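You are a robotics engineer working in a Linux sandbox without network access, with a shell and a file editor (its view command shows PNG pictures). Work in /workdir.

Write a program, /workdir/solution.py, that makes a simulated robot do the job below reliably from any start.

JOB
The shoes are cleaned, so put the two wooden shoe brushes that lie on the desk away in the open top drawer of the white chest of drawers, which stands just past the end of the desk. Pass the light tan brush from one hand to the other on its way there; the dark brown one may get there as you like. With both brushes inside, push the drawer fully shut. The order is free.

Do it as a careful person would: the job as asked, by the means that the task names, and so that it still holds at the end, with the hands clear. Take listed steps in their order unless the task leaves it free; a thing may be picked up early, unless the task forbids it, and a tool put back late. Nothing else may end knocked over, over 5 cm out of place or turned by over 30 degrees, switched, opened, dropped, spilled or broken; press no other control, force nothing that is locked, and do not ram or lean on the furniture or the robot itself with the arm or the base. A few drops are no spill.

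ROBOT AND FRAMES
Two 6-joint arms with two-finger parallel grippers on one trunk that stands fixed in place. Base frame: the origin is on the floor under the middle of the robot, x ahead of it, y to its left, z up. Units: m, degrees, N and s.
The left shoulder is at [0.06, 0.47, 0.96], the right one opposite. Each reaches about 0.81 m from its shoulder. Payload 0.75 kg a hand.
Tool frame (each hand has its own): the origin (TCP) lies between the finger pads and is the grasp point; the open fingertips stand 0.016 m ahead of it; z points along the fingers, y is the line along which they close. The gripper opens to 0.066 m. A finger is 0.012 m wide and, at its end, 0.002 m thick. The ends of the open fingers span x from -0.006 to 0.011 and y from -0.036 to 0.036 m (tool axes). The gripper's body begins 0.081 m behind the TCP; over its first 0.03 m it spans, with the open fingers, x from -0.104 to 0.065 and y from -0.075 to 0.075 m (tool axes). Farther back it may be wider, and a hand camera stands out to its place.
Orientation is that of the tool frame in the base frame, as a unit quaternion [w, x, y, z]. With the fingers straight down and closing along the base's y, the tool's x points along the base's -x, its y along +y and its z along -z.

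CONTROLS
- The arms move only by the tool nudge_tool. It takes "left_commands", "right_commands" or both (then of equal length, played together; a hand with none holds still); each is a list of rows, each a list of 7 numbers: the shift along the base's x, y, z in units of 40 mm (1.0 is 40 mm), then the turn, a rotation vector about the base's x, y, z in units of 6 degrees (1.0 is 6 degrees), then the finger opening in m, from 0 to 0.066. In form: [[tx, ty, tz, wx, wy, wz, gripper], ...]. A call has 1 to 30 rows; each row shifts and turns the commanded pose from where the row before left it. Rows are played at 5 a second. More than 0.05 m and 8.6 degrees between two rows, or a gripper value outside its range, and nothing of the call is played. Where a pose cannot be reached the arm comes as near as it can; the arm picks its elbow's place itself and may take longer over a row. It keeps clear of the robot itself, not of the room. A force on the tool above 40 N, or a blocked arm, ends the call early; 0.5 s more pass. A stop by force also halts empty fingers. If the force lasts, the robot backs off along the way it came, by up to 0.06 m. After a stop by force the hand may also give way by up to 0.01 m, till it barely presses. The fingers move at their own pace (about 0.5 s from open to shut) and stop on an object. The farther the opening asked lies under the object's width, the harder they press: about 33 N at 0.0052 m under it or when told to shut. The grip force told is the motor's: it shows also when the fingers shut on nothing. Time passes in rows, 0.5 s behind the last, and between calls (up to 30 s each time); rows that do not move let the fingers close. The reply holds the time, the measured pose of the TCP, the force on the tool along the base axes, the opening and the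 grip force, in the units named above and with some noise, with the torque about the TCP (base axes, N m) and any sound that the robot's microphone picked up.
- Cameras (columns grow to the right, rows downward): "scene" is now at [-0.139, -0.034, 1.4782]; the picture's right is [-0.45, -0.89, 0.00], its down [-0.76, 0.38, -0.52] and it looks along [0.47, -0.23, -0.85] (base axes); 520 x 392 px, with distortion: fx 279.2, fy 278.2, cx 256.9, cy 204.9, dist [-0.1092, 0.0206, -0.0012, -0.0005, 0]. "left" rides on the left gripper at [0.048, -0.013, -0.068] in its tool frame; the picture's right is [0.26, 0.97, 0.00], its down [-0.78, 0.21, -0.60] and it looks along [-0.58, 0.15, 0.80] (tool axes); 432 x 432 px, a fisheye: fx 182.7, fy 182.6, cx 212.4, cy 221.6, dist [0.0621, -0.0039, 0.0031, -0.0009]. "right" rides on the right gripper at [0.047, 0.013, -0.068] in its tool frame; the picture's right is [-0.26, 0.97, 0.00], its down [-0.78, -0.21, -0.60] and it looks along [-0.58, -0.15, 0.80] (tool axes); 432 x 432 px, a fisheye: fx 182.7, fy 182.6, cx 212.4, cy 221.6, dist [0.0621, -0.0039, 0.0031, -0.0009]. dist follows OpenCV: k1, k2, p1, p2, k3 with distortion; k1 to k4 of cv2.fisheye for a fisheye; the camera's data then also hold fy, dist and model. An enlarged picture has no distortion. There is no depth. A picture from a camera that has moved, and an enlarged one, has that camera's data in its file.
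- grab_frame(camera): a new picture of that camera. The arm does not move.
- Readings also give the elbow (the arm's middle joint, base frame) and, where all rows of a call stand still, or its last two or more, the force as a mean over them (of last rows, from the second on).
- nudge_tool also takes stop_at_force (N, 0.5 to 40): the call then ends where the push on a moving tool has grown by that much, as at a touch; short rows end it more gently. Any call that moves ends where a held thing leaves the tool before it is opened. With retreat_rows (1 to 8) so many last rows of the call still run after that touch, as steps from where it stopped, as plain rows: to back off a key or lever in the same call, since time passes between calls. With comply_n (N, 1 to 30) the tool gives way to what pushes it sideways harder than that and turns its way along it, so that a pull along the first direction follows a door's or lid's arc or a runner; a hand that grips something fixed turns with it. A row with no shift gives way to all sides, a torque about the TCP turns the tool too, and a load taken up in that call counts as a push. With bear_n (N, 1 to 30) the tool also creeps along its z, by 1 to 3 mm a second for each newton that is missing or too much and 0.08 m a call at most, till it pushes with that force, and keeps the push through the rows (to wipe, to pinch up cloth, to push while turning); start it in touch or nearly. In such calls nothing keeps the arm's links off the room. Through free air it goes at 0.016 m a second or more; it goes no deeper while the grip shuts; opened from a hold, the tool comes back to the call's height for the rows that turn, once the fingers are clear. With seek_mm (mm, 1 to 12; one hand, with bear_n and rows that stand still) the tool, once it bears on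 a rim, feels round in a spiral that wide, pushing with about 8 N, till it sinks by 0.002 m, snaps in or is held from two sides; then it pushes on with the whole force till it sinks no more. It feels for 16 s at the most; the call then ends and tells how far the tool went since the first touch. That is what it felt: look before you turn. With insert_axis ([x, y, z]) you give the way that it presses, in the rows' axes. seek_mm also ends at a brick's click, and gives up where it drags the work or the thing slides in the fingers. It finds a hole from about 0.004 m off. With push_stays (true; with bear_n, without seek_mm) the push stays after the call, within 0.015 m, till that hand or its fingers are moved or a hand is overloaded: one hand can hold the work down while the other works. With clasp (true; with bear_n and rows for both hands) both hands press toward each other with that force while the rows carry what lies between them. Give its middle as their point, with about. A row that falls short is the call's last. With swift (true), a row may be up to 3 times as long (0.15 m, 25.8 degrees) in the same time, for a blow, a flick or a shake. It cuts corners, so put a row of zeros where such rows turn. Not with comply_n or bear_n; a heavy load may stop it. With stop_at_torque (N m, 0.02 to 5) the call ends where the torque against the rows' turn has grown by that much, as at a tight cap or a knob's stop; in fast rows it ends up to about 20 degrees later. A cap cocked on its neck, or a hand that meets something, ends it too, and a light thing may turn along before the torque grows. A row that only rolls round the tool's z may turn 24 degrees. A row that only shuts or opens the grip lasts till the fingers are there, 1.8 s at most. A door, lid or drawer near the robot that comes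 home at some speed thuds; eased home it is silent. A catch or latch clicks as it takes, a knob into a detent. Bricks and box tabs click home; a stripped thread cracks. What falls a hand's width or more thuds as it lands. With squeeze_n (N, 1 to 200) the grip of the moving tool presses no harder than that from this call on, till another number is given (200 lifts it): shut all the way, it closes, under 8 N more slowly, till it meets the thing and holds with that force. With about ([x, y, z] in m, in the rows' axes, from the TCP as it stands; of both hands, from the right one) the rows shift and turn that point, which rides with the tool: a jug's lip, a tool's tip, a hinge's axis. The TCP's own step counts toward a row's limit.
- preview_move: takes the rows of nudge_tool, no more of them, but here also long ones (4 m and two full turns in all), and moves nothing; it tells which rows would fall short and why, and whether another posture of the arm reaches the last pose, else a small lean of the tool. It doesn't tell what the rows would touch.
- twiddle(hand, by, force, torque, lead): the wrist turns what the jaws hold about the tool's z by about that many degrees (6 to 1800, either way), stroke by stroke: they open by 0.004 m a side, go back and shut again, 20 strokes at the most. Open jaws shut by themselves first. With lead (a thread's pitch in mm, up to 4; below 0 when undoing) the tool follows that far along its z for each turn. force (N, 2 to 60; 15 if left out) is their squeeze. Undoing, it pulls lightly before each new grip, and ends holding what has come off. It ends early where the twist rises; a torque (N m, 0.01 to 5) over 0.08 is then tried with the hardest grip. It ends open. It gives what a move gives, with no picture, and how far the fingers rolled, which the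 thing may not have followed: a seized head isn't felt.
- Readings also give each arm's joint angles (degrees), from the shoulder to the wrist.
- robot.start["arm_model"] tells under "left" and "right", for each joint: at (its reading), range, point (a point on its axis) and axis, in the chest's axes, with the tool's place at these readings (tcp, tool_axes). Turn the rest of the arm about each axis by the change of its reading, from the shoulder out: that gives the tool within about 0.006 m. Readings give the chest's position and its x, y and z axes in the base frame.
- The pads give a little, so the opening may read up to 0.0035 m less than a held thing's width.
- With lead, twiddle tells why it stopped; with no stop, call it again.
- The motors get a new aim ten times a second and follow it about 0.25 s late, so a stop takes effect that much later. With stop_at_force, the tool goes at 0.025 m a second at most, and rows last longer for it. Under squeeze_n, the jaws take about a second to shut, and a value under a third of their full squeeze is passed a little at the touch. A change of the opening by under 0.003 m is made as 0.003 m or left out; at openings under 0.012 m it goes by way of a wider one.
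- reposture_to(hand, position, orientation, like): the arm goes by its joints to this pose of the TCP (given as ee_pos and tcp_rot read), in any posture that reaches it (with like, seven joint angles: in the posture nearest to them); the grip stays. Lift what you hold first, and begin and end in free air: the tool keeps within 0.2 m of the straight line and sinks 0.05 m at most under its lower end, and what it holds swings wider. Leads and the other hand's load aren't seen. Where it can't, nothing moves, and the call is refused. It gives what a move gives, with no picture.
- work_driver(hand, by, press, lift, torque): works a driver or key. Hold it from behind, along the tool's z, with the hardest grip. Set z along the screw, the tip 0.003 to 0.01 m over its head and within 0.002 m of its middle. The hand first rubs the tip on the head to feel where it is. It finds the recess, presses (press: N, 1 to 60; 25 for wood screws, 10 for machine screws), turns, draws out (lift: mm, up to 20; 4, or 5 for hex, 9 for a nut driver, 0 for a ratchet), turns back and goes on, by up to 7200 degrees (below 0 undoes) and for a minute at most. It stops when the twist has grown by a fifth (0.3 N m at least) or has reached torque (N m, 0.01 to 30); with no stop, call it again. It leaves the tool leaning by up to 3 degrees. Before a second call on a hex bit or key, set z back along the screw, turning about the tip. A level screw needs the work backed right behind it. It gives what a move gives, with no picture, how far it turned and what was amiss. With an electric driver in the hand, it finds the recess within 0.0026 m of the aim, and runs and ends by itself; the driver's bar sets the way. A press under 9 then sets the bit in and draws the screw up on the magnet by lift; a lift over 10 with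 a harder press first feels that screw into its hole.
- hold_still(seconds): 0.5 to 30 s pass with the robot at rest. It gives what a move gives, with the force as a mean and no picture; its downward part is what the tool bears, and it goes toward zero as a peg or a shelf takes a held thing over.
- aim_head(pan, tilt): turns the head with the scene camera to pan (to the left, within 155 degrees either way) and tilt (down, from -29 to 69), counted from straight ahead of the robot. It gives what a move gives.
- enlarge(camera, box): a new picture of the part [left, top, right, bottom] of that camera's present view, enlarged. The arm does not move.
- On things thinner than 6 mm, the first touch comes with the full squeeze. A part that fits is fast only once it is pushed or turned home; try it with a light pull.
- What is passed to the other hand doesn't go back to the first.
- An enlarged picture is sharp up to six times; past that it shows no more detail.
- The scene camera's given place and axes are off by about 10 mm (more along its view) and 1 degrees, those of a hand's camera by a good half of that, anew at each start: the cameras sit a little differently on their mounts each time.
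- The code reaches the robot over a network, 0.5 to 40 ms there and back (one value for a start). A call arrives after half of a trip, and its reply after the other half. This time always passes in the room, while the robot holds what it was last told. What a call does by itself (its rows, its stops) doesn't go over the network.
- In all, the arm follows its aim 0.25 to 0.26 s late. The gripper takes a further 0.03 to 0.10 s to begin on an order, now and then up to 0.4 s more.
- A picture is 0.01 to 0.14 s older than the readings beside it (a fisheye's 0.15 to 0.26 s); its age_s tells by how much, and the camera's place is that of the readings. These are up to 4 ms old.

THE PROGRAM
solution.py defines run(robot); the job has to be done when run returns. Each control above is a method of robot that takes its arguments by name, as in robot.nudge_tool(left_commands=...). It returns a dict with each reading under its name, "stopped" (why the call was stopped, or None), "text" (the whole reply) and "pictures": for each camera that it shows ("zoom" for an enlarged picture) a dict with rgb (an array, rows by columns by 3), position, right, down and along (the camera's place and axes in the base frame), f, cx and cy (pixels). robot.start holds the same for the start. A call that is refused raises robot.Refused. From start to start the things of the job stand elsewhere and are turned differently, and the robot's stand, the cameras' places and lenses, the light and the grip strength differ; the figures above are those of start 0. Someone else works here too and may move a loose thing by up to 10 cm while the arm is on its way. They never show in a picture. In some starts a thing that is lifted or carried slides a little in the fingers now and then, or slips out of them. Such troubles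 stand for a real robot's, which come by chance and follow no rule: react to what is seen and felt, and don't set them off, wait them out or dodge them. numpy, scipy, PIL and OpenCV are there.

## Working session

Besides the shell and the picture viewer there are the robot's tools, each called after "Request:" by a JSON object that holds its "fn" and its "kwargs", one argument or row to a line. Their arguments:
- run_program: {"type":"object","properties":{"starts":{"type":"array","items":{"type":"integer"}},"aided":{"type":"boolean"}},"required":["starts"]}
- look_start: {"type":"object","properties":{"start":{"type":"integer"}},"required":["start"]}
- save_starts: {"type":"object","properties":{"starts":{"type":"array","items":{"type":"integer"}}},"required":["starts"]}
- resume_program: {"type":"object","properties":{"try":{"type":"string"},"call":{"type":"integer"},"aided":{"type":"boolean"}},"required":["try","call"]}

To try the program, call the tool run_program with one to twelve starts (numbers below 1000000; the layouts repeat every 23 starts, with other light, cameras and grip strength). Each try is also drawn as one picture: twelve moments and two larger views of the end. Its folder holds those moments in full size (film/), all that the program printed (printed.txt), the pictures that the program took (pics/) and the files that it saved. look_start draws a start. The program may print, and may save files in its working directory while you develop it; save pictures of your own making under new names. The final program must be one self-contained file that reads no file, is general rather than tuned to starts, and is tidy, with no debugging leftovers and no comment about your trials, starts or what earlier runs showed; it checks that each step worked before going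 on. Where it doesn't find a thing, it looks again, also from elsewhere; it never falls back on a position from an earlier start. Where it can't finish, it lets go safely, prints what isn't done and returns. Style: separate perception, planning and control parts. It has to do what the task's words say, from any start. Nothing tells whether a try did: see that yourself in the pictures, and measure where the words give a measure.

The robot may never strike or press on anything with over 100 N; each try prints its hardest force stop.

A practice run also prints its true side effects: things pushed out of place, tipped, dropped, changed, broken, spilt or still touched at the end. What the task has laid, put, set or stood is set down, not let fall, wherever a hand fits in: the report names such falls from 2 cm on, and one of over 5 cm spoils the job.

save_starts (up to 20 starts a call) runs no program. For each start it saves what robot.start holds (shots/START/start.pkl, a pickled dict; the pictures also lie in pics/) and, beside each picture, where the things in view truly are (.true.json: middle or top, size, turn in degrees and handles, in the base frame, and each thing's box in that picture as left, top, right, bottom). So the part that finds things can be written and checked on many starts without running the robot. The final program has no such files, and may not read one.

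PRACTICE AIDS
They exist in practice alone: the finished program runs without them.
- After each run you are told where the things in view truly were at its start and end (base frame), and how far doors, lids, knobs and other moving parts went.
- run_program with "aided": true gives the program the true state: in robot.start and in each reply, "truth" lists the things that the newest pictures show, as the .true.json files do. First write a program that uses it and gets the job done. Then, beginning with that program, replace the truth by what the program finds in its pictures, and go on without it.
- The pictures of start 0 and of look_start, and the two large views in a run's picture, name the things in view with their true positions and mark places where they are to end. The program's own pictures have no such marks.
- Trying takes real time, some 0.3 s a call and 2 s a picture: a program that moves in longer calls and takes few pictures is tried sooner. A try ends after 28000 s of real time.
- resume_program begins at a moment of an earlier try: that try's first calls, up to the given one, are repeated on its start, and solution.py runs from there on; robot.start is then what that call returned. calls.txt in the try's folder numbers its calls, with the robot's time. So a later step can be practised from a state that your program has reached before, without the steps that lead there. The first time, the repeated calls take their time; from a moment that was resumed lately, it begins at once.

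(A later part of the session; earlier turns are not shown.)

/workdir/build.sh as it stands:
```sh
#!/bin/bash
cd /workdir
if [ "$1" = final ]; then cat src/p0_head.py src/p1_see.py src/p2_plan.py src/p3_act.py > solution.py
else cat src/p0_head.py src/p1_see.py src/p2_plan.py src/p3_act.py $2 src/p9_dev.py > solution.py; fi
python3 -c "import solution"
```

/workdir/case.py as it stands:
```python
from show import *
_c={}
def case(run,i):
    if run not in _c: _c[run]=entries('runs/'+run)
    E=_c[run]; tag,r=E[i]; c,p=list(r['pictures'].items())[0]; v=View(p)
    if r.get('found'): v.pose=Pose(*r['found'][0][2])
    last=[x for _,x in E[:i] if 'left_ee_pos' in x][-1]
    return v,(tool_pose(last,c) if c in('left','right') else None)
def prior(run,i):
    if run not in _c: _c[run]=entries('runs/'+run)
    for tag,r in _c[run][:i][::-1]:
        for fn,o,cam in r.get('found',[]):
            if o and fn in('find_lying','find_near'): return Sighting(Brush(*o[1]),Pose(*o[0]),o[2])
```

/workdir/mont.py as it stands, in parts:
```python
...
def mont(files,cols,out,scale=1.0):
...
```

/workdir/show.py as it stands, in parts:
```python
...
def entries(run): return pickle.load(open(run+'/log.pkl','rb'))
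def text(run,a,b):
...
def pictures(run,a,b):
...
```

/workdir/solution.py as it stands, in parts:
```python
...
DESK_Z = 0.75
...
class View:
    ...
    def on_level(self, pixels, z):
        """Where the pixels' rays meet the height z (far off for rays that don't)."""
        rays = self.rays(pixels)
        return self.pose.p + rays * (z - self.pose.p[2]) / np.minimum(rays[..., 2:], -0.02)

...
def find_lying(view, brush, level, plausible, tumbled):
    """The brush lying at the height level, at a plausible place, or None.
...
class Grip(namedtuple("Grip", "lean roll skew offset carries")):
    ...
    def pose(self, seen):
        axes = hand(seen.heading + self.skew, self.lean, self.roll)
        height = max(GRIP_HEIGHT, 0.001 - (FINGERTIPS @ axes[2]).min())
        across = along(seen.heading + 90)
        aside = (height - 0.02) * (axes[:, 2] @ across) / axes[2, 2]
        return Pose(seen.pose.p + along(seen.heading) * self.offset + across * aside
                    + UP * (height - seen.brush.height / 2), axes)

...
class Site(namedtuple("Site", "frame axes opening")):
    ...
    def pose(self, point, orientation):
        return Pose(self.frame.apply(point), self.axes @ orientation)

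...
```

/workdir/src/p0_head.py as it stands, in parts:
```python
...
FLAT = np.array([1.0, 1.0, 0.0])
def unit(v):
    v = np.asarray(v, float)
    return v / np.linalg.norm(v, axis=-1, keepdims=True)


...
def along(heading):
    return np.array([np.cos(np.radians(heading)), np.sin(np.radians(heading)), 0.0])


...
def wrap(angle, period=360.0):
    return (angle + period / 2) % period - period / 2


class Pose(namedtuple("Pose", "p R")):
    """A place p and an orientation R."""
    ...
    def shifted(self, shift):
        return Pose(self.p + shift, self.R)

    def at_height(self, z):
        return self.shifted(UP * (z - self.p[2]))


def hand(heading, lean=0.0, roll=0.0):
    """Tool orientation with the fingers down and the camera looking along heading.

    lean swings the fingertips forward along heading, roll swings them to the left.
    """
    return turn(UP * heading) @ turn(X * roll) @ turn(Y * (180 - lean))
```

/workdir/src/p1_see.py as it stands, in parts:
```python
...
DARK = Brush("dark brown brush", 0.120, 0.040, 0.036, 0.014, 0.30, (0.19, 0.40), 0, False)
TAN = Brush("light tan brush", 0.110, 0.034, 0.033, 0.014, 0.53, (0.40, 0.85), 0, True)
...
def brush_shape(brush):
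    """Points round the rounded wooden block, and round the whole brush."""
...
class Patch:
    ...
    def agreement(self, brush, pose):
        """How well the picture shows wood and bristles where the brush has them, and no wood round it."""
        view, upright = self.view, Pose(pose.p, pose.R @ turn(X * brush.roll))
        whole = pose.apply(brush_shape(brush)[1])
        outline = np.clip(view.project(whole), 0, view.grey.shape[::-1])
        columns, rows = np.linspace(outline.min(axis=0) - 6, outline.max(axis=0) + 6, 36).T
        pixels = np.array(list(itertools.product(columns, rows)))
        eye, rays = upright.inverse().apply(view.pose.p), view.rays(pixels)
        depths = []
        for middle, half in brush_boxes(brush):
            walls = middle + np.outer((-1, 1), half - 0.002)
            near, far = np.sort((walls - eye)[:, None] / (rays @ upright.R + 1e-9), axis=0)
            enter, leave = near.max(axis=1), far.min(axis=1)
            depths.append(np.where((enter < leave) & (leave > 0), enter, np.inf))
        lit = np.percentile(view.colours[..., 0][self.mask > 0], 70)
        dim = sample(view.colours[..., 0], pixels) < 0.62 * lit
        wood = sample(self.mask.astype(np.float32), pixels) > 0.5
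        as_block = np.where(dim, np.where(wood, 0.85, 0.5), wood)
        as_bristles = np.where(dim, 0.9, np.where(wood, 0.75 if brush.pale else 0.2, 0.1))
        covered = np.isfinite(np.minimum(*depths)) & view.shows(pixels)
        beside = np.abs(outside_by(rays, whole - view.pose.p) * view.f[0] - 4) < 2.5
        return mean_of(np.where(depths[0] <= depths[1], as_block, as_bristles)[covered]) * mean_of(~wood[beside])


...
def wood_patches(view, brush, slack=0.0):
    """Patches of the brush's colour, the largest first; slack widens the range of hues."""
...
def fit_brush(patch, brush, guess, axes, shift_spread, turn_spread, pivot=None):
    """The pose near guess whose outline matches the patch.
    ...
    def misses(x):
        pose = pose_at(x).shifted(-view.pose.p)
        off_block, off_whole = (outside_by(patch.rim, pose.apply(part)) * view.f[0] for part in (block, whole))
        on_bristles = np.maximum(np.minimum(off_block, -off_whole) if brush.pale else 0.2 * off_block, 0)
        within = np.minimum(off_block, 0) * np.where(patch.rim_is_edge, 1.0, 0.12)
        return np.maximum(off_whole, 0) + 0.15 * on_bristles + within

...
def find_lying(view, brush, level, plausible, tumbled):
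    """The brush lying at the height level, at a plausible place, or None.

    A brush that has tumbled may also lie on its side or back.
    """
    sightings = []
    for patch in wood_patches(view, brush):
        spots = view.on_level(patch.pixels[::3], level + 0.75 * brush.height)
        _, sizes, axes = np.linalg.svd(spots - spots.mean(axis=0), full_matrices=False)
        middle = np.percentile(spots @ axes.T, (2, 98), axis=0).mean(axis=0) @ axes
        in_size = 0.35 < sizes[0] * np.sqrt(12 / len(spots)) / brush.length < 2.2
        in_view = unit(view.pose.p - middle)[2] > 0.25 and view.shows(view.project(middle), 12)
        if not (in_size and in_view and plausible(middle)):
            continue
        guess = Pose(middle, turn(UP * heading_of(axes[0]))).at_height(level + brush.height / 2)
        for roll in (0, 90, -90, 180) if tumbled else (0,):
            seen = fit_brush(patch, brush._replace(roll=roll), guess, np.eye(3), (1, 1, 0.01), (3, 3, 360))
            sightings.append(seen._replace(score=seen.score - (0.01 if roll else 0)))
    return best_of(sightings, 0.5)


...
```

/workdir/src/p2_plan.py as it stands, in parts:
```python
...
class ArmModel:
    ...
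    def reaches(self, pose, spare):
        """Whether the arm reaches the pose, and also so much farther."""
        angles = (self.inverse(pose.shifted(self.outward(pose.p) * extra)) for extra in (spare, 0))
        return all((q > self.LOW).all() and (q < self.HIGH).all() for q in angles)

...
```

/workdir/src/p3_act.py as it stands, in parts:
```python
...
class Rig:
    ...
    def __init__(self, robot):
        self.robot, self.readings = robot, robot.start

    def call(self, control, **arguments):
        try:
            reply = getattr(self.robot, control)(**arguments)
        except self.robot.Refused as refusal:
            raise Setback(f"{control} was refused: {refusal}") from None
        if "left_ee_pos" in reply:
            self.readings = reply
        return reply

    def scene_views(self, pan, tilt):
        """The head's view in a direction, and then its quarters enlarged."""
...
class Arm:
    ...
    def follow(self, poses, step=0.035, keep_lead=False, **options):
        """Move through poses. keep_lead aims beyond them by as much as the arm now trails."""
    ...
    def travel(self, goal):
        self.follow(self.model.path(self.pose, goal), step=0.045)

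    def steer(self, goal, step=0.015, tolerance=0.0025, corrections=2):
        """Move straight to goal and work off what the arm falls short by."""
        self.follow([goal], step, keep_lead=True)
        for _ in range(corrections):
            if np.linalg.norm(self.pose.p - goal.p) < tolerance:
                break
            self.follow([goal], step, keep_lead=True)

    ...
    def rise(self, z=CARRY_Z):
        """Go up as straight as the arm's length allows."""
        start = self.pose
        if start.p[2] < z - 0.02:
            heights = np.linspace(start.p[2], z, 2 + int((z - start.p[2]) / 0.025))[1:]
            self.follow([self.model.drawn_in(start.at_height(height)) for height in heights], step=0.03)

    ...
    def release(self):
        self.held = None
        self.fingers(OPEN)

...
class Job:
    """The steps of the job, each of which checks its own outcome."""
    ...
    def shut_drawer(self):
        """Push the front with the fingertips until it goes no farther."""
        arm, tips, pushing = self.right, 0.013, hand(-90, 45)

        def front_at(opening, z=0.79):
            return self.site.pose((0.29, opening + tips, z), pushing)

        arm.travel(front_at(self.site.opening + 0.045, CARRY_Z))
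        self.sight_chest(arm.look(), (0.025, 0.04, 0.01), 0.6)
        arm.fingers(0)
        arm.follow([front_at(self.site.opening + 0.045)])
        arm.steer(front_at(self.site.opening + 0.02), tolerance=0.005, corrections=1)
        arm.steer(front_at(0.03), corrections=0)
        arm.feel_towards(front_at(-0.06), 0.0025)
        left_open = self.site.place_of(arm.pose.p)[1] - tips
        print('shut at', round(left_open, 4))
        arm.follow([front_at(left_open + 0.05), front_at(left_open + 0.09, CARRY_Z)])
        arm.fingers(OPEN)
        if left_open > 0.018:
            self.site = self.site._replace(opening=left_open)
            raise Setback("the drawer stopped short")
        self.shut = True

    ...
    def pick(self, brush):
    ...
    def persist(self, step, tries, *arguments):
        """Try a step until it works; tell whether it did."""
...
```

Request:
{"fn": "run_program", "kwargs": {
  "starts": [6,9,18],
  "aided": true
}}

```text
start 6: the program ran to its end; ended at 591 s after 522 calls; force stops 0; side effects: buffing brush on the floor; picture: runs/016_start6/film.png
truly, at the start (base frame, m): horsehair buffing brush middle [0.566, -0.424, 0.768], turned -4.0 degrees; top chest drawer inside top [0.01, -0.901, 0.692], turned 180.0 degrees; crepe suede brush middle [0.587, 0.513, 0.766], turned 139.0 degrees; top chest drawer middle [0.01, -0.841, 0.723], slid to 0.2 (shut 0.0, open 0.343); lint roller middle [0.568, 0.133, 0.776], turned 0.0 degrees
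truly, at the end (base frame, m): top chest drawer inside top [0.01, -0.871, 0.692], turned 180.0 degrees; crepe suede brush middle [0.217, -0.783, 0.708], turned -179.0 degrees; top chest drawer middle [0.01, -0.81, 0.723], slid to 0.2304 (shut 0.0, open 0.343)
truly, parts that move: top chest drawer slides from 0 (shut) to 343 (open) mm: 200 at the start, 200 to 230.4 on the way, 230.4 at the end; lint roller drum turns from 0 (shut) to 360 (open) degrees: 0 at the start, 0 to 0 on the way, 0 at the end; desk lamp switch slides from 0 (shut) to 2 (open) mm: -0 at the start, -0 to -0 on the way, -0 at the end; spray bottle trigger turns from 0 (shut) to 20 (open) degrees: -0 at the start, -0 to -0 on the way, -0 at the end; second chest drawer slides from 0 (shut) to 343 (open) mm: 0 at the start, 0 to 0 on the way, 0 at the end
plan dark [ 0.564 -0.423  0.759] -6 0 (0, 0, 0) True
tumble dark 0 95 True
plan ligh [0.586 0.517 0.764] -39 0 (40, 0, 0) True
tumble ligh 0 -72 True
Setback: the dark brown brush is not to be seen on the desk
Setback: the dark brown brush is not to be seen on the desk
Setback: the dark brown brush is not to be seen on the desk
Setback: the dark brown brush is not to be seen on the desk
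Setback: the dark brown brush is not to be seen on the desk
Setback: the dark brown brush is not to be seen on the desk
Setback: the dark brown brush is not to be seen on the desk
Setback: the dark brown brush is not to be seen on the desk
plan ligh [0.563 0.498 0.763] -32 0 (40, 0, 0) True
Not done: the dark brown brush is not in the drawer; the drawer is not shut.

start 9: the program ran to its end; ended at 374 s after 280 calls; force stops 0; side effects: none; picture: runs/016_start9/film.png
truly, at the start (base frame, m): horsehair buffing brush middle [0.561, -0.355, 0.768], turned 74.0 degrees; top chest drawer inside top [0.06, -0.851, 0.692], turned 180.0 degrees; crepe suede brush middle [0.669, 0.561, 0.766], turned -179.0 degrees; top chest drawer middle [0.06, -0.791, 0.723], slid to 0.2 (shut 0.0, open 0.343)
truly, at the end (base frame, m): horsehair buffing brush middle [0.27, -0.961, 0.709], turned 0.0 degrees; crepe suede brush middle [0.112, -0.961, 0.708], turned -179.0 degrees; top chest drawer middle [0.06, -0.991, 0.723], slid to -0.0 (shut 0.0, open 0.343)
truly, parts that move: top chest drawer slides from 0 (shut) to 343 (open) mm: 200 at the start, -0 to 232.6 on the way, -0 at the end; lint roller drum turns from 0 (shut) to 360 (open) degrees: 0 at the start, 0 to 0 on the way, 0 at the end; desk lamp switch slides from 0 (shut) to 2 (open) mm: -0 at the start, -0 to -0 on the way, -0 at the end; second chest drawer slides from 0 (shut) to 343 (open) mm: 0 at the start, 0 to 0 on the way, 0 at the end
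plan dark [ 0.559 -0.353  0.765] 69 0 (0, 0, 0) True
tumble dark 0 72 False
Setback: the right hand cannot reach its goal
Setback: the hand camera does not show the dark brown brush
Setback: the dark brown brush is not to be seen on the desk
plan ligh [0.657 0.56  0.76 ] 0 0 (25, 0, 0) True
tumble ligh 0 95 True
plan dark [ 0.558 -0.352  0.765] 65 0 (0, 0, 0) True
plan ligh [0.609 0.568 0.762] 6 0 (25, 0, 0) True
shut at -0.0066
Both brushes are in the drawer and it is shut.

start 18: the program ran to its end; ended at 699 s after 601 calls; force stops 0; side effects: buffing brush on the floor; buffing brush was dropped, not set down; horsehair buffing brush was let fall 87 cm into its place; picture: runs/016_start18/film.png
truly, at the start (base frame, m): horsehair buffing brush middle [0.613, -0.31, 0.768], turned 46.0 degrees; top chest drawer inside top [0.06, -0.851, 0.692], turned 180.0 degrees; crepe suede brush middle [0.617, 0.418, 0.766], turned 77.0 degrees; top chest drawer middle [0.06, -0.791, 0.723], slid to 0.2 (shut 0.0, open 0.343); lint roller middle [0.618, 0.183, 0.776], turned 0.0 degrees; high-necked striped top middle [0.671, -0.07, 0.765], its own corners (two of the hem, then the upper outer ends) [[0.855, -0.221, 0.752], [0.578, -0.2, 0.756], [0.73, -0.25, 0.759], [0.607, -0.249, 0.757]], the middle of its top edge [0.669, -0.225, 0.76], 33% lying open
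truly, at the end (base frame, m): horsehair buffing brush middle [0.474, -0.519, 0.02], turned -122.0 degrees; top chest drawer inside top [0.06, -0.819, 0.692], turned 180.0 degrees; crepe suede brush middle [0.265, -0.734, 0.708], turned -1.0 degrees; top chest drawer middle [0.06, -0.759, 0.723], slid to 0.232 (shut 0.0, open 0.343)
truly, parts that move: top chest drawer slides from 0 (shut) to 343 (open) mm: 200 at the start, 200 to 232 on the way, 232 at the end; lint roller drum turns from 0 (shut) to 360 (open) degrees: 0 at the start, 0 to 0 on the way, 0 at the end; desk lamp switch slides from 0 (shut) to 2 (open) mm: -0 at the start, -0 to -0 on the way, -0 at the end; second chest drawer slides from 0 (shut) to 343 (open) mm: 0 at the start, 0 to 0 on the way, 0 at the end
plan dark [ 0.617 -0.308  0.765] 50 0 (5, 0, 0) True
tumble dark 0 -95 True
plan ligh [0.624 0.415 0.77 ] 80 0 (40, 0, -5) True
tumble ligh 0 -72 True
Setback: the left hand cannot reach its goal
plan ligh [0.618 0.414 0.768] -94 0 (40, 0, 5) True
tumble ligh 0 88 True
Setback: the left hand cannot reach its goal
plan ligh [0.616 0.415 0.768] 80 0 (40, 0, 0) True
tumble ligh 0 -80 True
Setback: the left hand cannot reach its goal
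Setback: the dark brown brush is not to be seen on the desk
Setback: the dark brown brush is not to be seen on the desk
Setback: the dark brown brush is not to be seen on the desk
Setback: the dark brown brush is not to be seen on the desk
Setback: the dark brown brush is not to be seen on the desk
Setback: the dark brown brush is not to be seen on the desk
Setback: the dark brown brush is not to be seen on the desk
Setback: the dark brown brush is not to be seen on the desk
plan ligh [0.614 0.416 0.769] 82 0 (40, 0, 0) True
Not done: the dark brown brush is not in the drawer; the drawer is not shut.
```

```bash
cd /workdir && python3 - <<'EOF'
from show import *
ims=[]
for s in (6,9,18):
    run=f'runs/016_start{s}'; E=entries(run)
    idx=[i for i,(t,r) in enumerate(E) if 'look_again<hover' in t and r.get('found')]
    dr=[i for i,(t,r) in enumerate(E) if 'spot_in_drawer<stow' in t and r.get('found')]
    sv=[i for i,(t,r) in enumerate(E) if 'survey<pick' in t and r.get('found') and r['found'][0][1]]
    for i in (sv[-1],idx[-1],dr[-1]): ims+=pictures(run,i,i)
    if s==9: ex=[i for i,(t,r) in enumerate(E) if 'survey<pick' in t and r.get('found')]; print(ex); ims+=pictures(run,ex[1],ex[1])+pictures(run,sv[-2],sv[-2])
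mont(ims,4,'v/a.png',0.8)
EOF
```

```text
[10, 30, 37, 48, 56, 67, 115, 179, 210]
```

View /workdir/v/a.png

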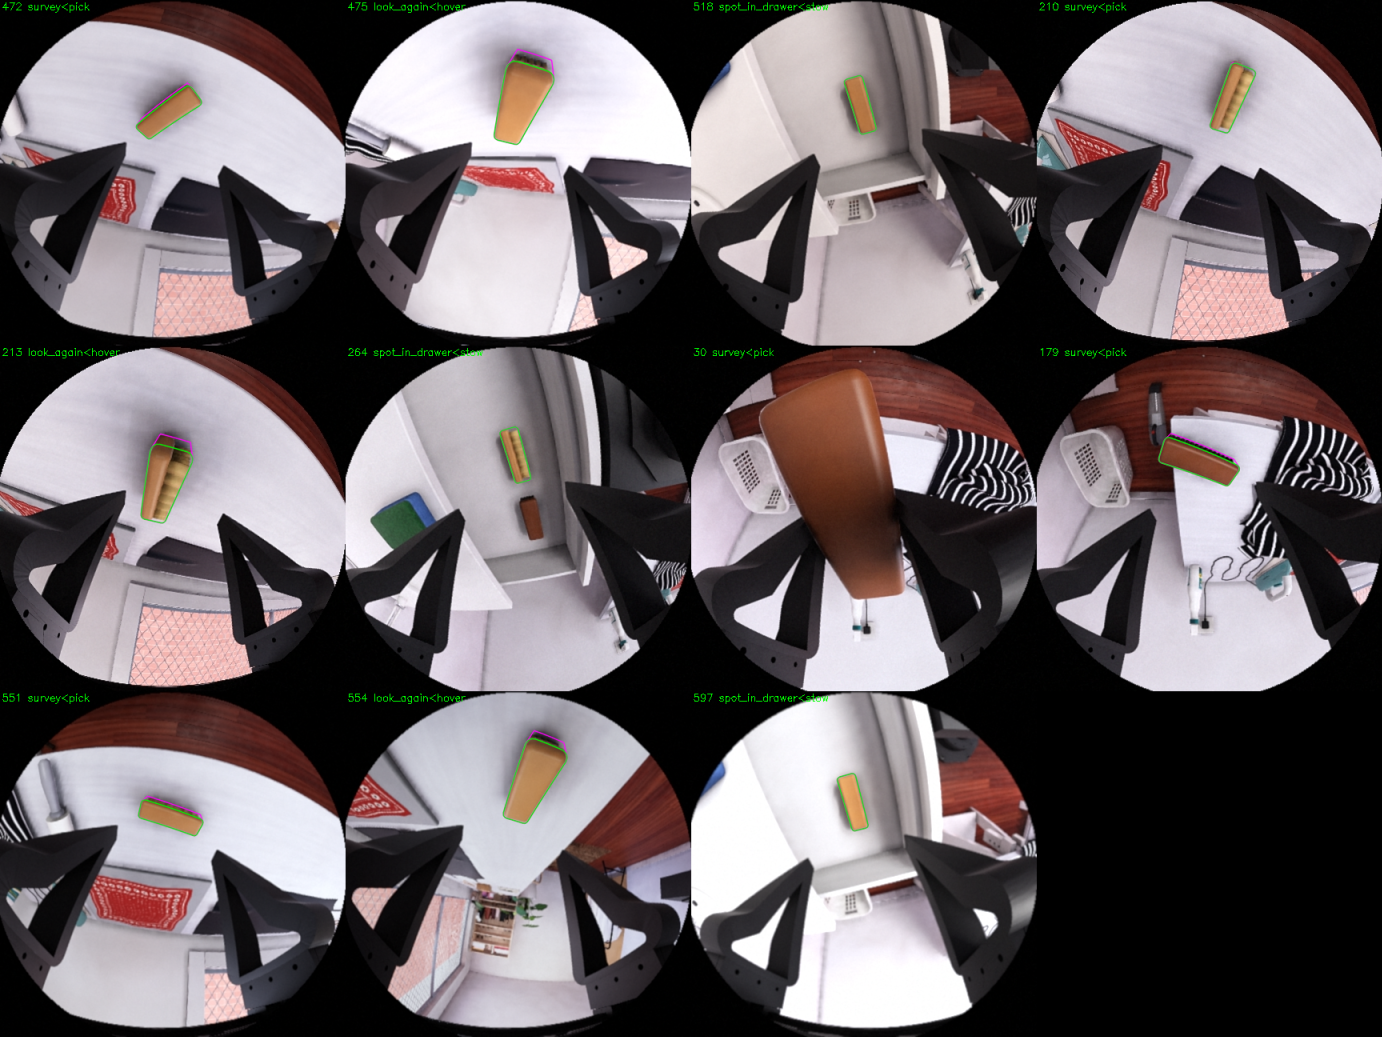

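```bash
cd /workdir && python3 - <<'EOF'
p='src/p3_act.py'; s=open(p).read()
s=s.replace('''        self.robot, self.readings = robot, robot.start
''','''        self.robot, self.readings = robot, robot.start
        self.sounds = ""
''')
s=s.replace('''            self.readings = reply
        return reply
''','''            self.readings = reply
        self.sounds += str(reply.get("heard", ""))
        return reply
''')
s=s.replace('''        """Push the front with the fingertips until it goes no farther."""''','''        """Push the front with the fingertips until its catch clicks and it goes no farther."""''')
s=s.replace('''        arm.steer(front_at(0.03), corrections=0)
''','''        self.rig.sounds = ""
        arm.steer(front_at(0.03), corrections=0)
''')
s=s.replace('''        if left_open > 0.018:
''','''        if "click" not in self.rig.sounds and left_open > 0.008:
''')
s=s.replace("print('shut at', round(left_open, 4))","print('shut at', round(left_open, 4), self.rig.sounds)")
open(p,'w').write(s)
EOF
cat > src/x_tumble.py <<'EOF'


def _tumble(job, brush):
    job.pick(brush)
    arm = job.left if job.left.held else job.right
    seen, lean = arm.picked_from
    axis = along(seen.heading)
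    want = [-np.sign(seen.brush.roll)] if seen.brush.roll else [1, -1]
    base = Pose(np.array([0.58, -0.36 if brush is DARK else 0.45, 0.822]), hand(0, lean))
    ok = [(s * ang, h) for ang in (90, 85, 80) for s in want for h in (0, 20, -20, 40, -40)
          if arm.model.reaches(Pose(base.p, hand(h, lean, s * ang)), 0)]
    print('tumble', brush.name[:4], seen.brush.roll, ok[:1])
    goal = Pose(base.p, hand(ok[0][1], lean, ok[0][0]))
    arm.travel(goal.at_height(0.90))
    arm.follow([goal], step=0.015)
    arm.release()
    arm.follow([goal.shifted(-0.06 * unit(goal.R[:, 2] * FLAT))], step=0.008)
    arm.rise()
    job.last_seen[brush.name] = base.p


_carry = Job.carry_out
def _carry_out(self):
    self.persist(self.let_go, 2)
    for brush in (DARK,):
        for _ in range(1 + (self.rig.readings["head pan, tilt"][0] < 999 and TWICE(self))):
            self.persist(lambda: _tumble(self, brush), 1)
    _carry(self)
Job.carry_out = _carry_out
def TWICE(job):
    return [t for t in job.rig.robot.start["truth"] if t["name"].startswith("horse")][0]["centre"][1] > -0.4
EOF
./build.sh dev src/x_tumble.py
```

```text
(no output)
```

Request:
{"fn": "run_program", "kwargs": {
  "starts": [6,7],
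  "aided": true
}}

```text
start 6: the program ran to its end; ended at 237 s after 159 calls; force stops 0; side effects: none; picture: runs/017_start6/film.png
truly, at the start (base frame, m): horsehair buffing brush middle [0.566, -0.424, 0.768], turned -4.0 degrees; top chest drawer inside top [0.01, -0.901, 0.692], turned 180.0 degrees; crepe suede brush middle [0.587, 0.513, 0.766], turned 139.0 degrees; top chest drawer middle [0.01, -0.841, 0.723], slid to 0.2 (shut 0.0, open 0.343); lint roller middle [0.568, 0.133, 0.776], turned 0.0 degrees
truly, at the end (base frame, m): crepe suede brush middle [0.056, -1.009, 0.708], turned 179.0 degrees; top chest drawer middle [0.01, -1.041, 0.723], slid to -0.0 (shut 0.0, open 0.343)
truly, parts that move: top chest drawer slides from 0 (shut) to 343 (open) mm: 200 at the start, -0 to 230.5 on the way, -0 at the end; desk lamp switch slides from 0 (shut) to 2 (open) mm: -0 at the start, -0 to -0 on the way, -0 at the end; lint roller drum turns from 0 (shut) to 360 (open) degrees: 0 at the start, 0 to 0 on the way, 0 at the end; second chest drawer slides from 0 (shut) to 343 (open) mm: 0 at the start, 0 to 0 on the way, 0 at the end
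plan dark [ 0.563 -0.422  0.759] -6 0 (0, 0, 0) True
tumble dark 0 [(90, 0)]
plan dark [ 0.496 -0.429  0.765] 20 90 (0, 0, 0) True
plan ligh [0.586 0.517 0.764] -40 0 (40, 0, 0) True
shut at 0.0051 click
Both brushes are in the drawer and it is shut.

start 7: the program ran to its end; ended at 283 s after 192 calls; force stops 0; side effects: none; picture: runs/017_start7/film.png
truly, at the start (base frame, m): horsehair buffing brush middle [0.563, -0.373, 0.768], turned 9.0 degrees; top chest drawer inside top [0.06, -0.851, 0.692], turned 180.0 degrees; crepe suede brush middle [0.547, 0.433, 0.766], turned 94.0 degrees; top chest drawer middle [0.06, -0.791, 0.723], slid to 0.2 (shut 0.0, open 0.343); lint roller middle [0.618, 0.183, 0.776], turned 0.0 degrees
truly, at the end (base frame, m): crepe suede brush middle [0.109, -0.961, 0.708], turned -180.0 degrees; top chest drawer middle [0.06, -0.991, 0.723], slid to -0.0 (shut 0.0, open 0.343)
truly, parts that move: top chest drawer slides from 0 (shut) to 343 (open) mm: 200 at the start, -0 to 232.2 on the way, -0 at the end; desk lamp switch slides from 0 (shut) to 2 (open) mm: -0 at the start, -0 to -0 on the way, -0 at the end; lint roller drum turns from 0 (shut) to 360 (open) degrees: 0 at the start, 0 to 0 on the way, 0 at the end; second chest drawer slides from 0 (shut) to 343 (open) mm: 0 at the start, 0 to 0 on the way, 0 at the end
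plan dark [ 0.566 -0.369  0.766] 9 0 (0, 0, 0) True
tumble dark 0 [(90, 0)]
plan dark [ 0.555 -0.293  0.76 ] -32 0 (0, 0, 0) True
tumble dark -90 [(np.int64(90), 0)]
plan dark [ 0.568 -0.312  0.759] -72 0 (0, 0, 0) True
plan ligh [0.553 0.434 0.771] -85 0 (40, 0, 0) True
shut at -0.005 click
Both brushes are in the drawer and it is shut.
```

```bash
cd /workdir && python3 - <<'EOF' | cut -c1-130
from show import *
ims=[]
for s,a,b in ((6,30,80),(7,30,115)):
    run=f'runs/017_start{s}'; E=entries(run)
    for i,(t,r) in enumerate(E):
        if a<=i<=b and r.get('found') and 'right' in r['pictures'] and not 'drawer<make' in t and 'look_again<straddle' not in t:
            o=r['found'][0]
            if o[0]!='find_chest': text(run,i,i); ims+=pictures(run,i,i)
mont(ims,6,'v/a.png',0.7)
EOF
```

```text
55 look<survey<pick find_lying dark r90 [496 -429 765] h20 pitch0 s0.90 T[503 -427 770] 20
58 look<look_again<hover find_lying:None find_near dark r90 [499 -428 768] h19 pitch-1 s0.90 T[503 -427 770] 20
67 look<straddle<pick find_near dark r90 [503 -427 770] h19 pitch-2 s0.92 T[503 -427 770] 20
71 look<check_hold<pick find_held dark r90 [496 -429 910] h19 pitch-3 s0.89
74 look<check_hold<stow find_held dark r90 [219 -776 932] h-1 pitch-2 s0.91 chest [-9 -853 3] o0.230 q0.86
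32 look<survey<pick find_lying dark r0 [555 -293 760] h-32 pitch-1 s0.82 T[547 -302 770] -32
35 look<look_again<hover find_lying dark r-90 [541 -296 785] h-38 pitch-2 s0.62 T[547 -302 770] -32 find_near dark r0 [546 -300 77
39 look<look_again<hover find_lying dark r-90 [539 -295 791] h-38 pitch-2 s0.64 T[547 -302 770] -32 find_near dark r-90 [538 -295 
52 look<straddle<pick find_near dark r-90 [546 -305 774] h-33 pitch-4 s0.79 T[547 -302 770] -32
56 look<check_hold<pick find_held dark r-90 [540 -309 901] h-34 pitch-8 s0.80
87 look<survey<pick find_lying dark r0 [568 -312 759] h108 pitch-0 s0.70 T[560 -321 770] -69
90 look<look_again<hover find_lying dark r90 [556 -321 772] h110 pitch0 s0.78 T[560 -321 770] -69 find_near dark r0 [555 -322 755]
94 look<look_again<hover find_lying dark r90 [557 -321 771] h110 pitch0 s0.82 T[560 -321 770] -69
104 look<straddle<pick find_near dark r-90 [556 -324 776] h-71 pitch-2 s0.75 T[560 -321 770] -69
108 look<check_hold<pick find_held dark r-90 [546 -326 903] h-70 pitch-3 s0.78
112 look<check_hold<stow find_held dark r-90 [267 -731 932] h-0 pitch-2 s0.82 chest [74 -842 -2] o0.233 q0.85
```

View /workdir/v/a.png

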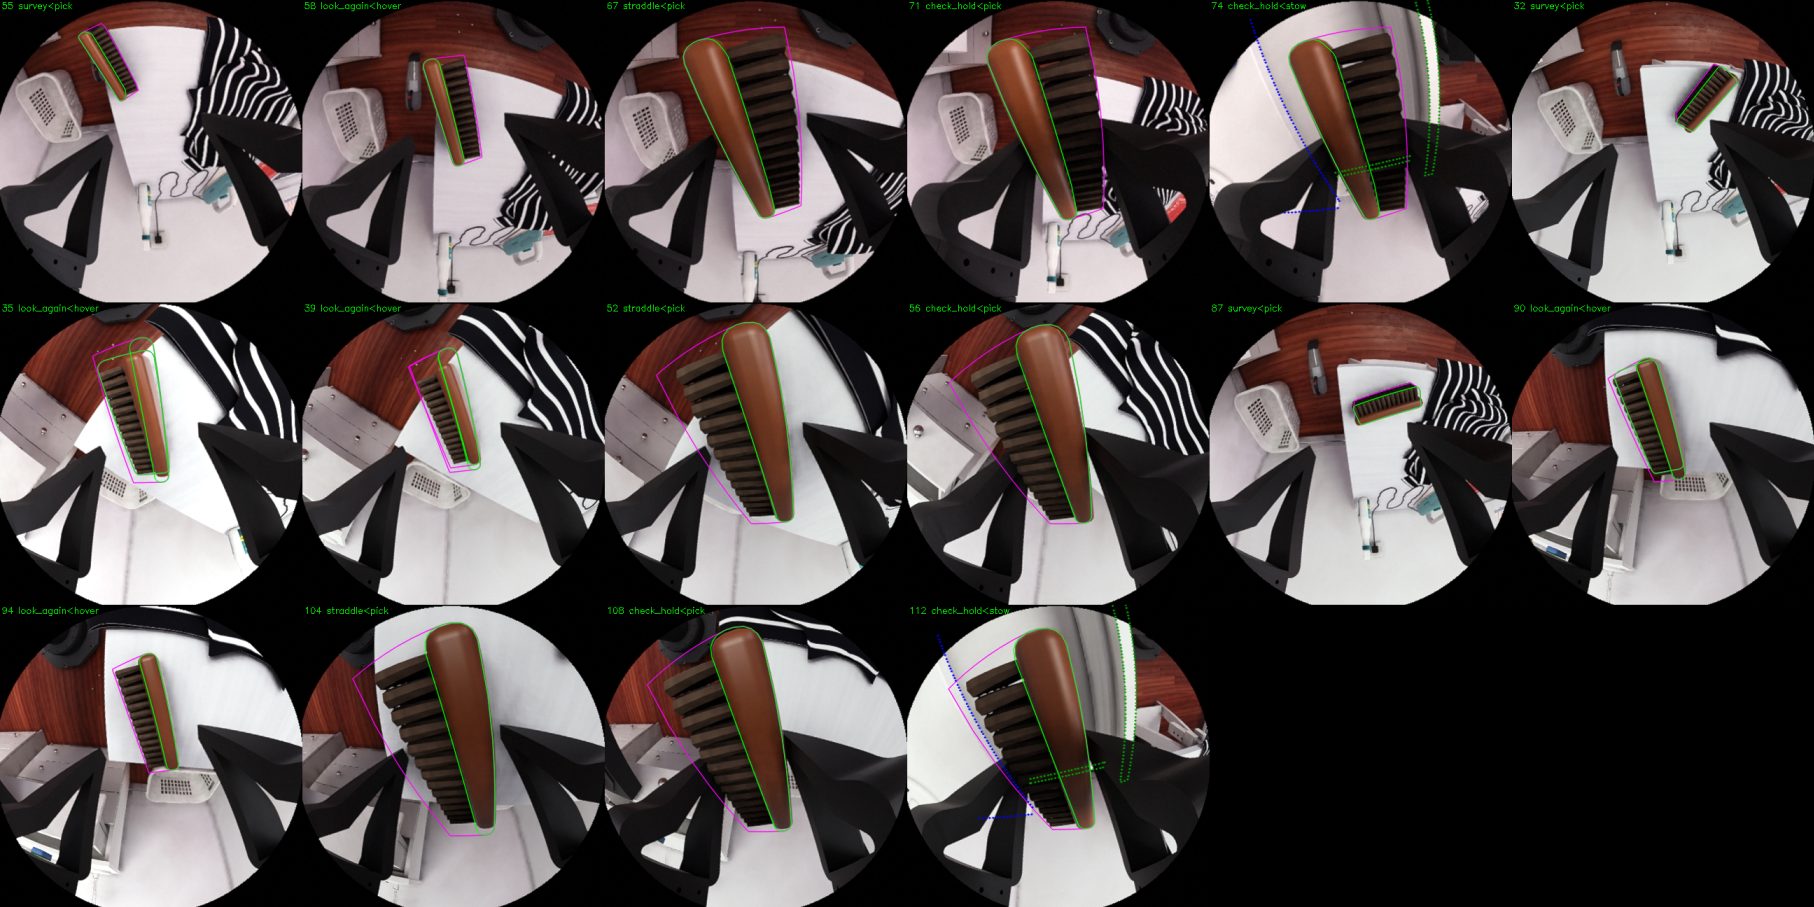

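```bash
cd /workdir && python3 - <<'EOF'
from case import *
for run,i in (('017_start6',55),('017_start6',58),('017_start7',32),('017_start7',35),('017_start7',87),('017_start7',94)):
    v,_=case(run,i); r,g,b=cv2.split(cv2.GaussianBlur(v.colours,(0,0),0.9)); hue=(g-b)/np.maximum(r-b,1)
    P=wood_patches(v,DARK,0.3)[0]; m=P.mask>0
    print(run,i,m.sum(),np.percentile(hue[m],(10,25,40,60,75,90)).round(2),np.percentile(r[m],(10,50,90)).round(), 'weighted',((g-b)[m].sum()/(r-b)[m].sum()).round(2))
EOF
sed -i 's/\[-np.sign(seen.brush.roll)\]/[np.sign(seen.brush.roll)]/; s/\["centre"\]\[1\] > -0.4/["centre"][1] > -0.5/' src/x_tumble.py; ./build.sh dev src/x_tumble.py
```

```text
017_start6 55 1675 [0.29 0.3  0.31 0.32 0.33 0.34] [101. 137. 159.] weighted 0.32
017_start6 58 3315 [0.27 0.29 0.3  0.31 0.32 0.33] [ 85. 114. 141.] weighted 0.31
017_start7 32 2878 [0.27 0.28 0.3  0.38 0.39 0.41] [ 36.  65. 136.] weighted 0.32
017_start7 35 10430 [0.21 0.28 0.3  0.32 0.41 0.43] [ 53. 125. 200.] weighted 0.31
017_start7 87 2460 [0.27 0.29 0.29 0.34 0.36 0.37] [ 36.  63. 130.] weighted 0.3
017_start7 94 7173 [0.28 0.29 0.3  0.37 0.4  0.42] [ 45.  96. 128.] weighted 0.31
```

Request:
{"fn": "run_program", "kwargs": {
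  "starts": [7,30],
  "aided": true
}}

```text
start 7: the program ran to its end; ended at 613 s after 542 calls; force stops 0; side effects: buffing brush on the floor; buffing brush was dropped, not set down; horsehair buffing brush was let fall 29 cm into its place; picture: runs/018_start7/film.png
truly, at the start (base frame, m): horsehair buffing brush middle [0.563, -0.373, 0.768], turned 9.0 degrees; top chest drawer inside top [0.06, -0.851, 0.692], turned 180.0 degrees; crepe suede brush middle [0.547, 0.433, 0.766], turned 94.0 degrees; top chest drawer middle [0.06, -0.791, 0.723], slid to 0.2 (shut 0.0, open 0.343); lint roller middle [0.618, 0.183, 0.776], turned 0.0 degrees
truly, at the end (base frame, m): horsehair buffing brush middle [0.679, -0.493, 0.02], turned 123.0 degrees; top chest drawer inside top [0.06, -0.823, 0.692], turned 180.0 degrees; crepe suede brush middle [0.27, -0.732, 0.708], turned -180.0 degrees; top chest drawer middle [0.06, -0.763, 0.723], slid to 0.2278 (shut 0.0, open 0.343)
truly, parts that move: top chest drawer slides from 0 (shut) to 343 (open) mm: 200 at the start, 200 to 227.8 on the way, 227.8 at the end; desk lamp switch slides from 0 (shut) to 2 (open) mm: -0 at the start, -0 to -0 on the way, -0 at the end; lint roller drum turns from 0 (shut) to 360 (open) degrees: 0 at the start, 0 to 0 on the way, 0 at the end; second chest drawer slides from 0 (shut) to 343 (open) mm: 0 at the start, 0 to 0 on the way, 0 at the end
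plan dark [ 0.567 -0.369  0.765] 8 0 (0, 0, 0) True
tumble dark 0 [(90, 0)]
plan dark [ 0.547 -0.244  0.772] -49 0 (0, 0, 0) True
tumble dark -90 [(np.int64(-90), 40)]
Setback: the dark brown brush is not to be seen on the desk
Setback: the dark brown brush is not to be seen on the desk
Setback: the dark brown brush is not to be seen on the desk
Setback: the dark brown brush is not to be seen on the desk
Setback: the dark brown brush is not to be seen on the desk
Setback: the dark brown brush is not to be seen on the desk
Setback: the dark brown brush is not to be seen on the desk
Setback: the dark brown brush is not to be seen on the desk
plan ligh [0.554 0.434 0.771] -85 0 (40, 0, 0) True
Not done: the dark brown brush is not in the drawer; the drawer is not shut.

start 30: the program ran to its end; ended at 270 s after 183 calls; force stops 0; side effects: none; picture: runs/018_start30/film.png
truly, at the start (base frame, m): horsehair buffing brush middle [0.563, -0.373, 0.768], turned 9.0 degrees; top chest drawer inside top [0.06, -0.851, 0.692], turned 180.0 degrees; crepe suede brush middle [0.547, 0.433, 0.766], turned 94.0 degrees; top chest drawer middle [0.06, -0.791, 0.723], slid to 0.2 (shut 0.0, open 0.343); lint roller middle [0.618, 0.183, 0.776], turned 0.0 degrees
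truly, at the end (base frame, m): crepe suede brush middle [0.108, -0.959, 0.708], turned -180.0 degrees; top chest drawer middle [0.06, -0.991, 0.723], slid to -0.0 (shut 0.0, open 0.343)
truly, parts that move: top chest drawer slides from 0 (shut) to 343 (open) mm: 200 at the start, -0 to 231.2 on the way, -0 at the end; lint roller drum turns from 0 (shut) to 360 (open) degrees: 0 at the start, 0 to 0 on the way, 0 at the end; desk lamp switch slides from 0 (shut) to 2 (open) mm: -0 at the start, -0 to -0 on the way, -0 at the end; second chest drawer slides from 0 (shut) to 343 (open) mm: 0 at the start, 0 to 0 on the way, 0 at the end
plan dark [ 0.568 -0.37   0.765] 8 0 (0, 0, 0) True
tumble dark 0 [(90, 0)]
plan dark [ 0.554 -0.24   0.77 ] -24 0 (0, 0, 0) True
tumble dark 0 [(90, 0)]
plan dark [ 0.709 -0.302  0.738] 12 0 (25, 0, 0) True
plan ligh [0.552 0.434 0.768] -86 0 (40, 0, 0) True
shut at 0.0006 click
Both brushes are in the drawer and it is shut.
```

```bash
cd /workdir && python3 - <<'EOF' | cut -c1-150
from case import *
import solution as S
ims=[]
run='runs/018_start30'; E=entries(run)
for i,(t,r) in enumerate(E):
    if 28<=i<=112 and r.get('found') and 'right' in r['pictures'] and not 'drawer<make' in t and 'look_again<straddle' not in t:
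        if r['found'][0][0]!='find_chest': text(run,i,i); ims+=pictures(run,i,i)
mont(ims,5,'v/a.png',0.7)
v,_=case('017_start6',58); 
old=S.best_of; S.best_of=lambda s,l:(print([(x.brush.roll,round(x.score,2),x.pose.p.round(3)) for x in s]) if l==0.5 else 0,old(s,l))[1]
S.find_lying(v,DARK,DESK_Z,lambda p:True,True)
P=wood_patches(v,DARK)[0]; spots=v.on_level(P.pixels[::3],0.777); _,sz,_=np.linalg.svd(spots-spots.mean(0),full_matrices=False); print(sz*np.sqrt(12/len(spots)),spots.mean(0))
EOF
```

```text
32 look<survey<pick find_lying dark r0 [554 -240 770] h-24 pitch-0 s0.83 T[546 -246 771] -22
35 look<look_again<hover find_lying dark r0 [548 -244 769] h-24 pitch-7 s0.88 T[546 -246 771] -22
42 look<straddle<pick find_near dark r0 [549 -247 768] h-25 pitch-6 s0.83 T[546 -246 771] -22
46 look<check_hold<pick find_held dark r0 [544 -249 894] h-25 pitch-6 s0.84
77 look<survey<pick find_lying dark r0 [709 -302 738] h12 pitch-0 s0.89 T[667 -310 768] -167
80 look<look_again<hover find_lying dark r0 [646 -316 760] h11 pitch-1 s0.50 T[667 -310 768] -167 find_near:None
84 look<look_again<hover find_lying dark r180 [674 -311 763] h11 pitch1 s0.57 T[667 -310 768] -167 find_near dark r0 [670 -311 765] h12 pitch-1 s0.48 
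88 look<look_again<hover find_lying dark r0 [681 -309 757] h11 pitch-0 s0.58 T[667 -310 768] -167 find_near:None
96 look<straddle<pick find_near dark r180 [671 -313 766] h11 pitch1 s0.86 T[667 -310 768] -167
100 look<check_hold<pick find_held dark r180 [663 -309 897] h6 pitch2 s0.87
103 look<check_hold<stow find_held dark r180 [271 -736 925] h-5 pitch-12 s0.90 chest [71 -851 0] o0.231 q0.99
[(0, np.float64(0.45), array([ 0.507, -0.447,  0.768])), (90, np.float64(0.28), array([ 0.503, -0.445,  0.773])), (-90, np.float64(0.33), array([ 0.49
[1.16868388e-01 1.57600380e-02 4.11514015e-14] [ 0.49494682 -0.43906511  0.777     ]
```

View /workdir/v/a.png

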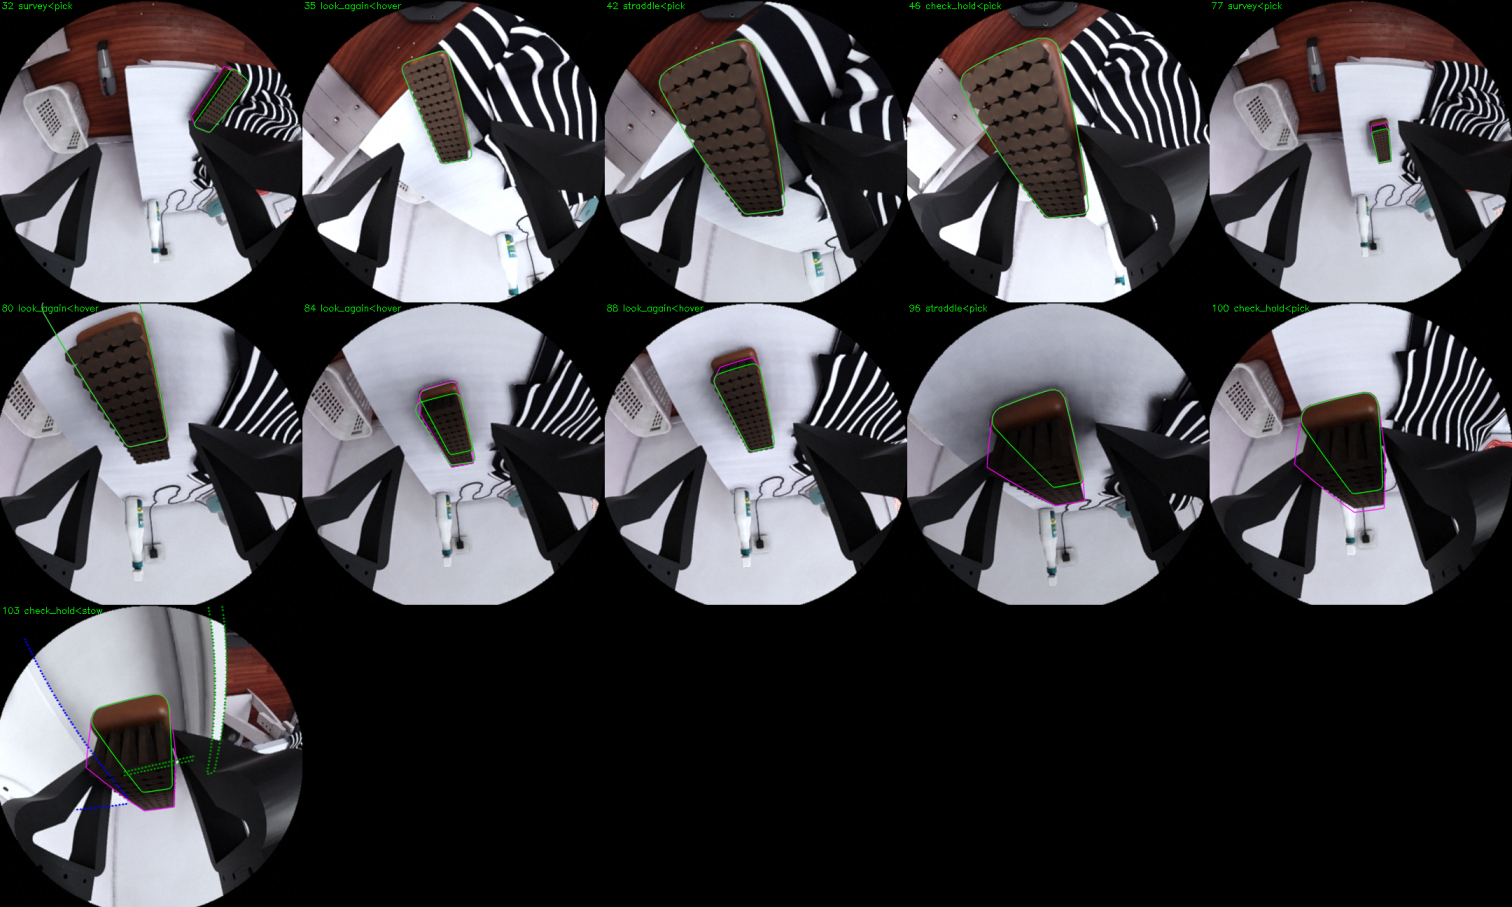

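```bash
cd /workdir && cat > tb.py <<'EOF'
from case import *
out=[]
for run,a,b,key,br in (('017_start6',54,68,'horse',DARK),('017_start7',31,53,'horse',DARK),('017_start7',86,105,'horse',DARK),('018_start30',31,43,'horse',DARK),('018_start30',76,97,'horse',DARK),('018_start7',31,50,'horse',DARK),('016_start9',209,222,'crepe',TAN)):
    E=entries('runs/'+run); known={}; row=[]
    for i,(tag,r) in enumerate(E[:b+1]):
        for t in r.get('truth',[]): known[t['name'][:5]]=t
        if i>=a and r.get('found') and r['found'][0][0]=='find_lying':
            v,_=case(run,i); t=np.array(known[key]['centre'])
            s=find_lying(v,br,DESK_Z,lambda q:np.linalg.norm((q-t)[:2])<.2,True)
            row.append(f'{i}:None' if not s else f"{i}:r{s.brush.roll} {np.linalg.norm(s.pose.p-t)*1000:.0f}mm {wrap(s.heading-known[key]['yaw'],180):.0f}d {s.score:.2f}")
    print(run,' | '.join(row))
EOF
python3 tb.py; cp src/p1_see.py /tmp/p1_before.py; python3 - <<'EOF'
p='/workdir/src/p1_see.py'; s=open(p).read()
s=s.replace("0.75 if brush.pale else 0.2, 0.1))","0.75 if brush.pale or brush.roll else 0.2, 0.1))")
s=s.replace("np.minimum(off_block, -off_whole) if brush.pale else 0.2 * off_block","np.minimum(off_block, -off_whole) if brush.pale or brush.roll else 0.2 * off_block")
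s=s.replace('''            seen = fit_brush(patch, brush._replace(roll=roll), guess, np.eye(3), (1, 1, 0.01), (3, 3, 360))
''','''            lying = brush._replace(roll=roll)
            centred = guess.shifted(-guess.R @ brush_shape(lying)[0].mean(axis=0) * FLAT)
            seen = fit_brush(patch, lying, centred, np.eye(3), (1, 1, 0.01), (3, 3, 360))
''')
open(p,'w').write(s)
EOF
echo; python3 tb.py
```

```text
017_start6 55:r90 9mm -0d 0.90 | 58:None | 63:None
017_start7 32:r0 16mm -0d 0.82 | 35:r-90 17mm -6d 0.62 | 39:r-90 23mm -6d 0.64 | 44:r-90 2mm -1d 0.77 | 48:r-90 4mm -1d 0.80
017_start7 87:r0 17mm -3d 0.70 | 90:r90 4mm -1d 0.78 | 94:r90 3mm -1d 0.82 | 99:r90 4mm -1d 0.79
018_start30 32:r0 10mm -2d 0.83 | 35:r0 3mm -2d 0.88 | 39:r0 3mm -2d 0.88
018_start30 77:r0 52mm -1d 0.89 | 80:r0 23mm -2d 0.50 | 84:r180 9mm -2d 0.57 | 88:r0 18mm -2d 0.58 | 91:r180 5mm -2d 0.70
018_start7 32:r0 11mm -4d 0.84 | 35:r-90 5mm -3d 0.74 | 39:r-90 4mm -2d 0.76
016_start9 210:r0 10mm -1d 0.90 | 213:r0 13mm -2d 0.94 | 217:r0 12mm -2d 0.88

017_start6 55:r90 9mm -0d 0.90 | 58:r90 4mm -1d 0.92 | 63:r90 3mm -1d 0.92
017_start7 32:r-90 6mm -1d 0.87 | 35:r-90 19mm -5d 0.70 | 39:r-90 20mm -5d 0.78 | 44:r-90 2mm -1d 0.89 | 48:r-90 4mm -1d 0.89
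017_start7 87:r0 17mm -3d 0.70 | 90:r90 4mm -1d 0.88 | 94:r90 3mm -1d 0.90 | 99:r90 3mm -1d 0.85
018_start30 32:r0 10mm -2d 0.83 | 35:r0 3mm -2d 0.88 | 39:r0 3mm -2d 0.88
018_start30 77:r0 52mm -1d 0.89 | 80:r180 31mm -2d 0.64 | 84:r180 9mm -2d 0.70 | 88:r-90 5mm -3d 0.73 | 91:r180 5mm -3d 0.70
018_start7 32:r-90 7mm -4d 0.85 | 35:r-90 4mm -3d 0.86 | 39:r-90 3mm -2d 0.82
016_start9 210:r0 10mm -1d 0.90 | 213:r0 13mm -2d 0.94 | 217:r0 12mm -2d 0.88
```

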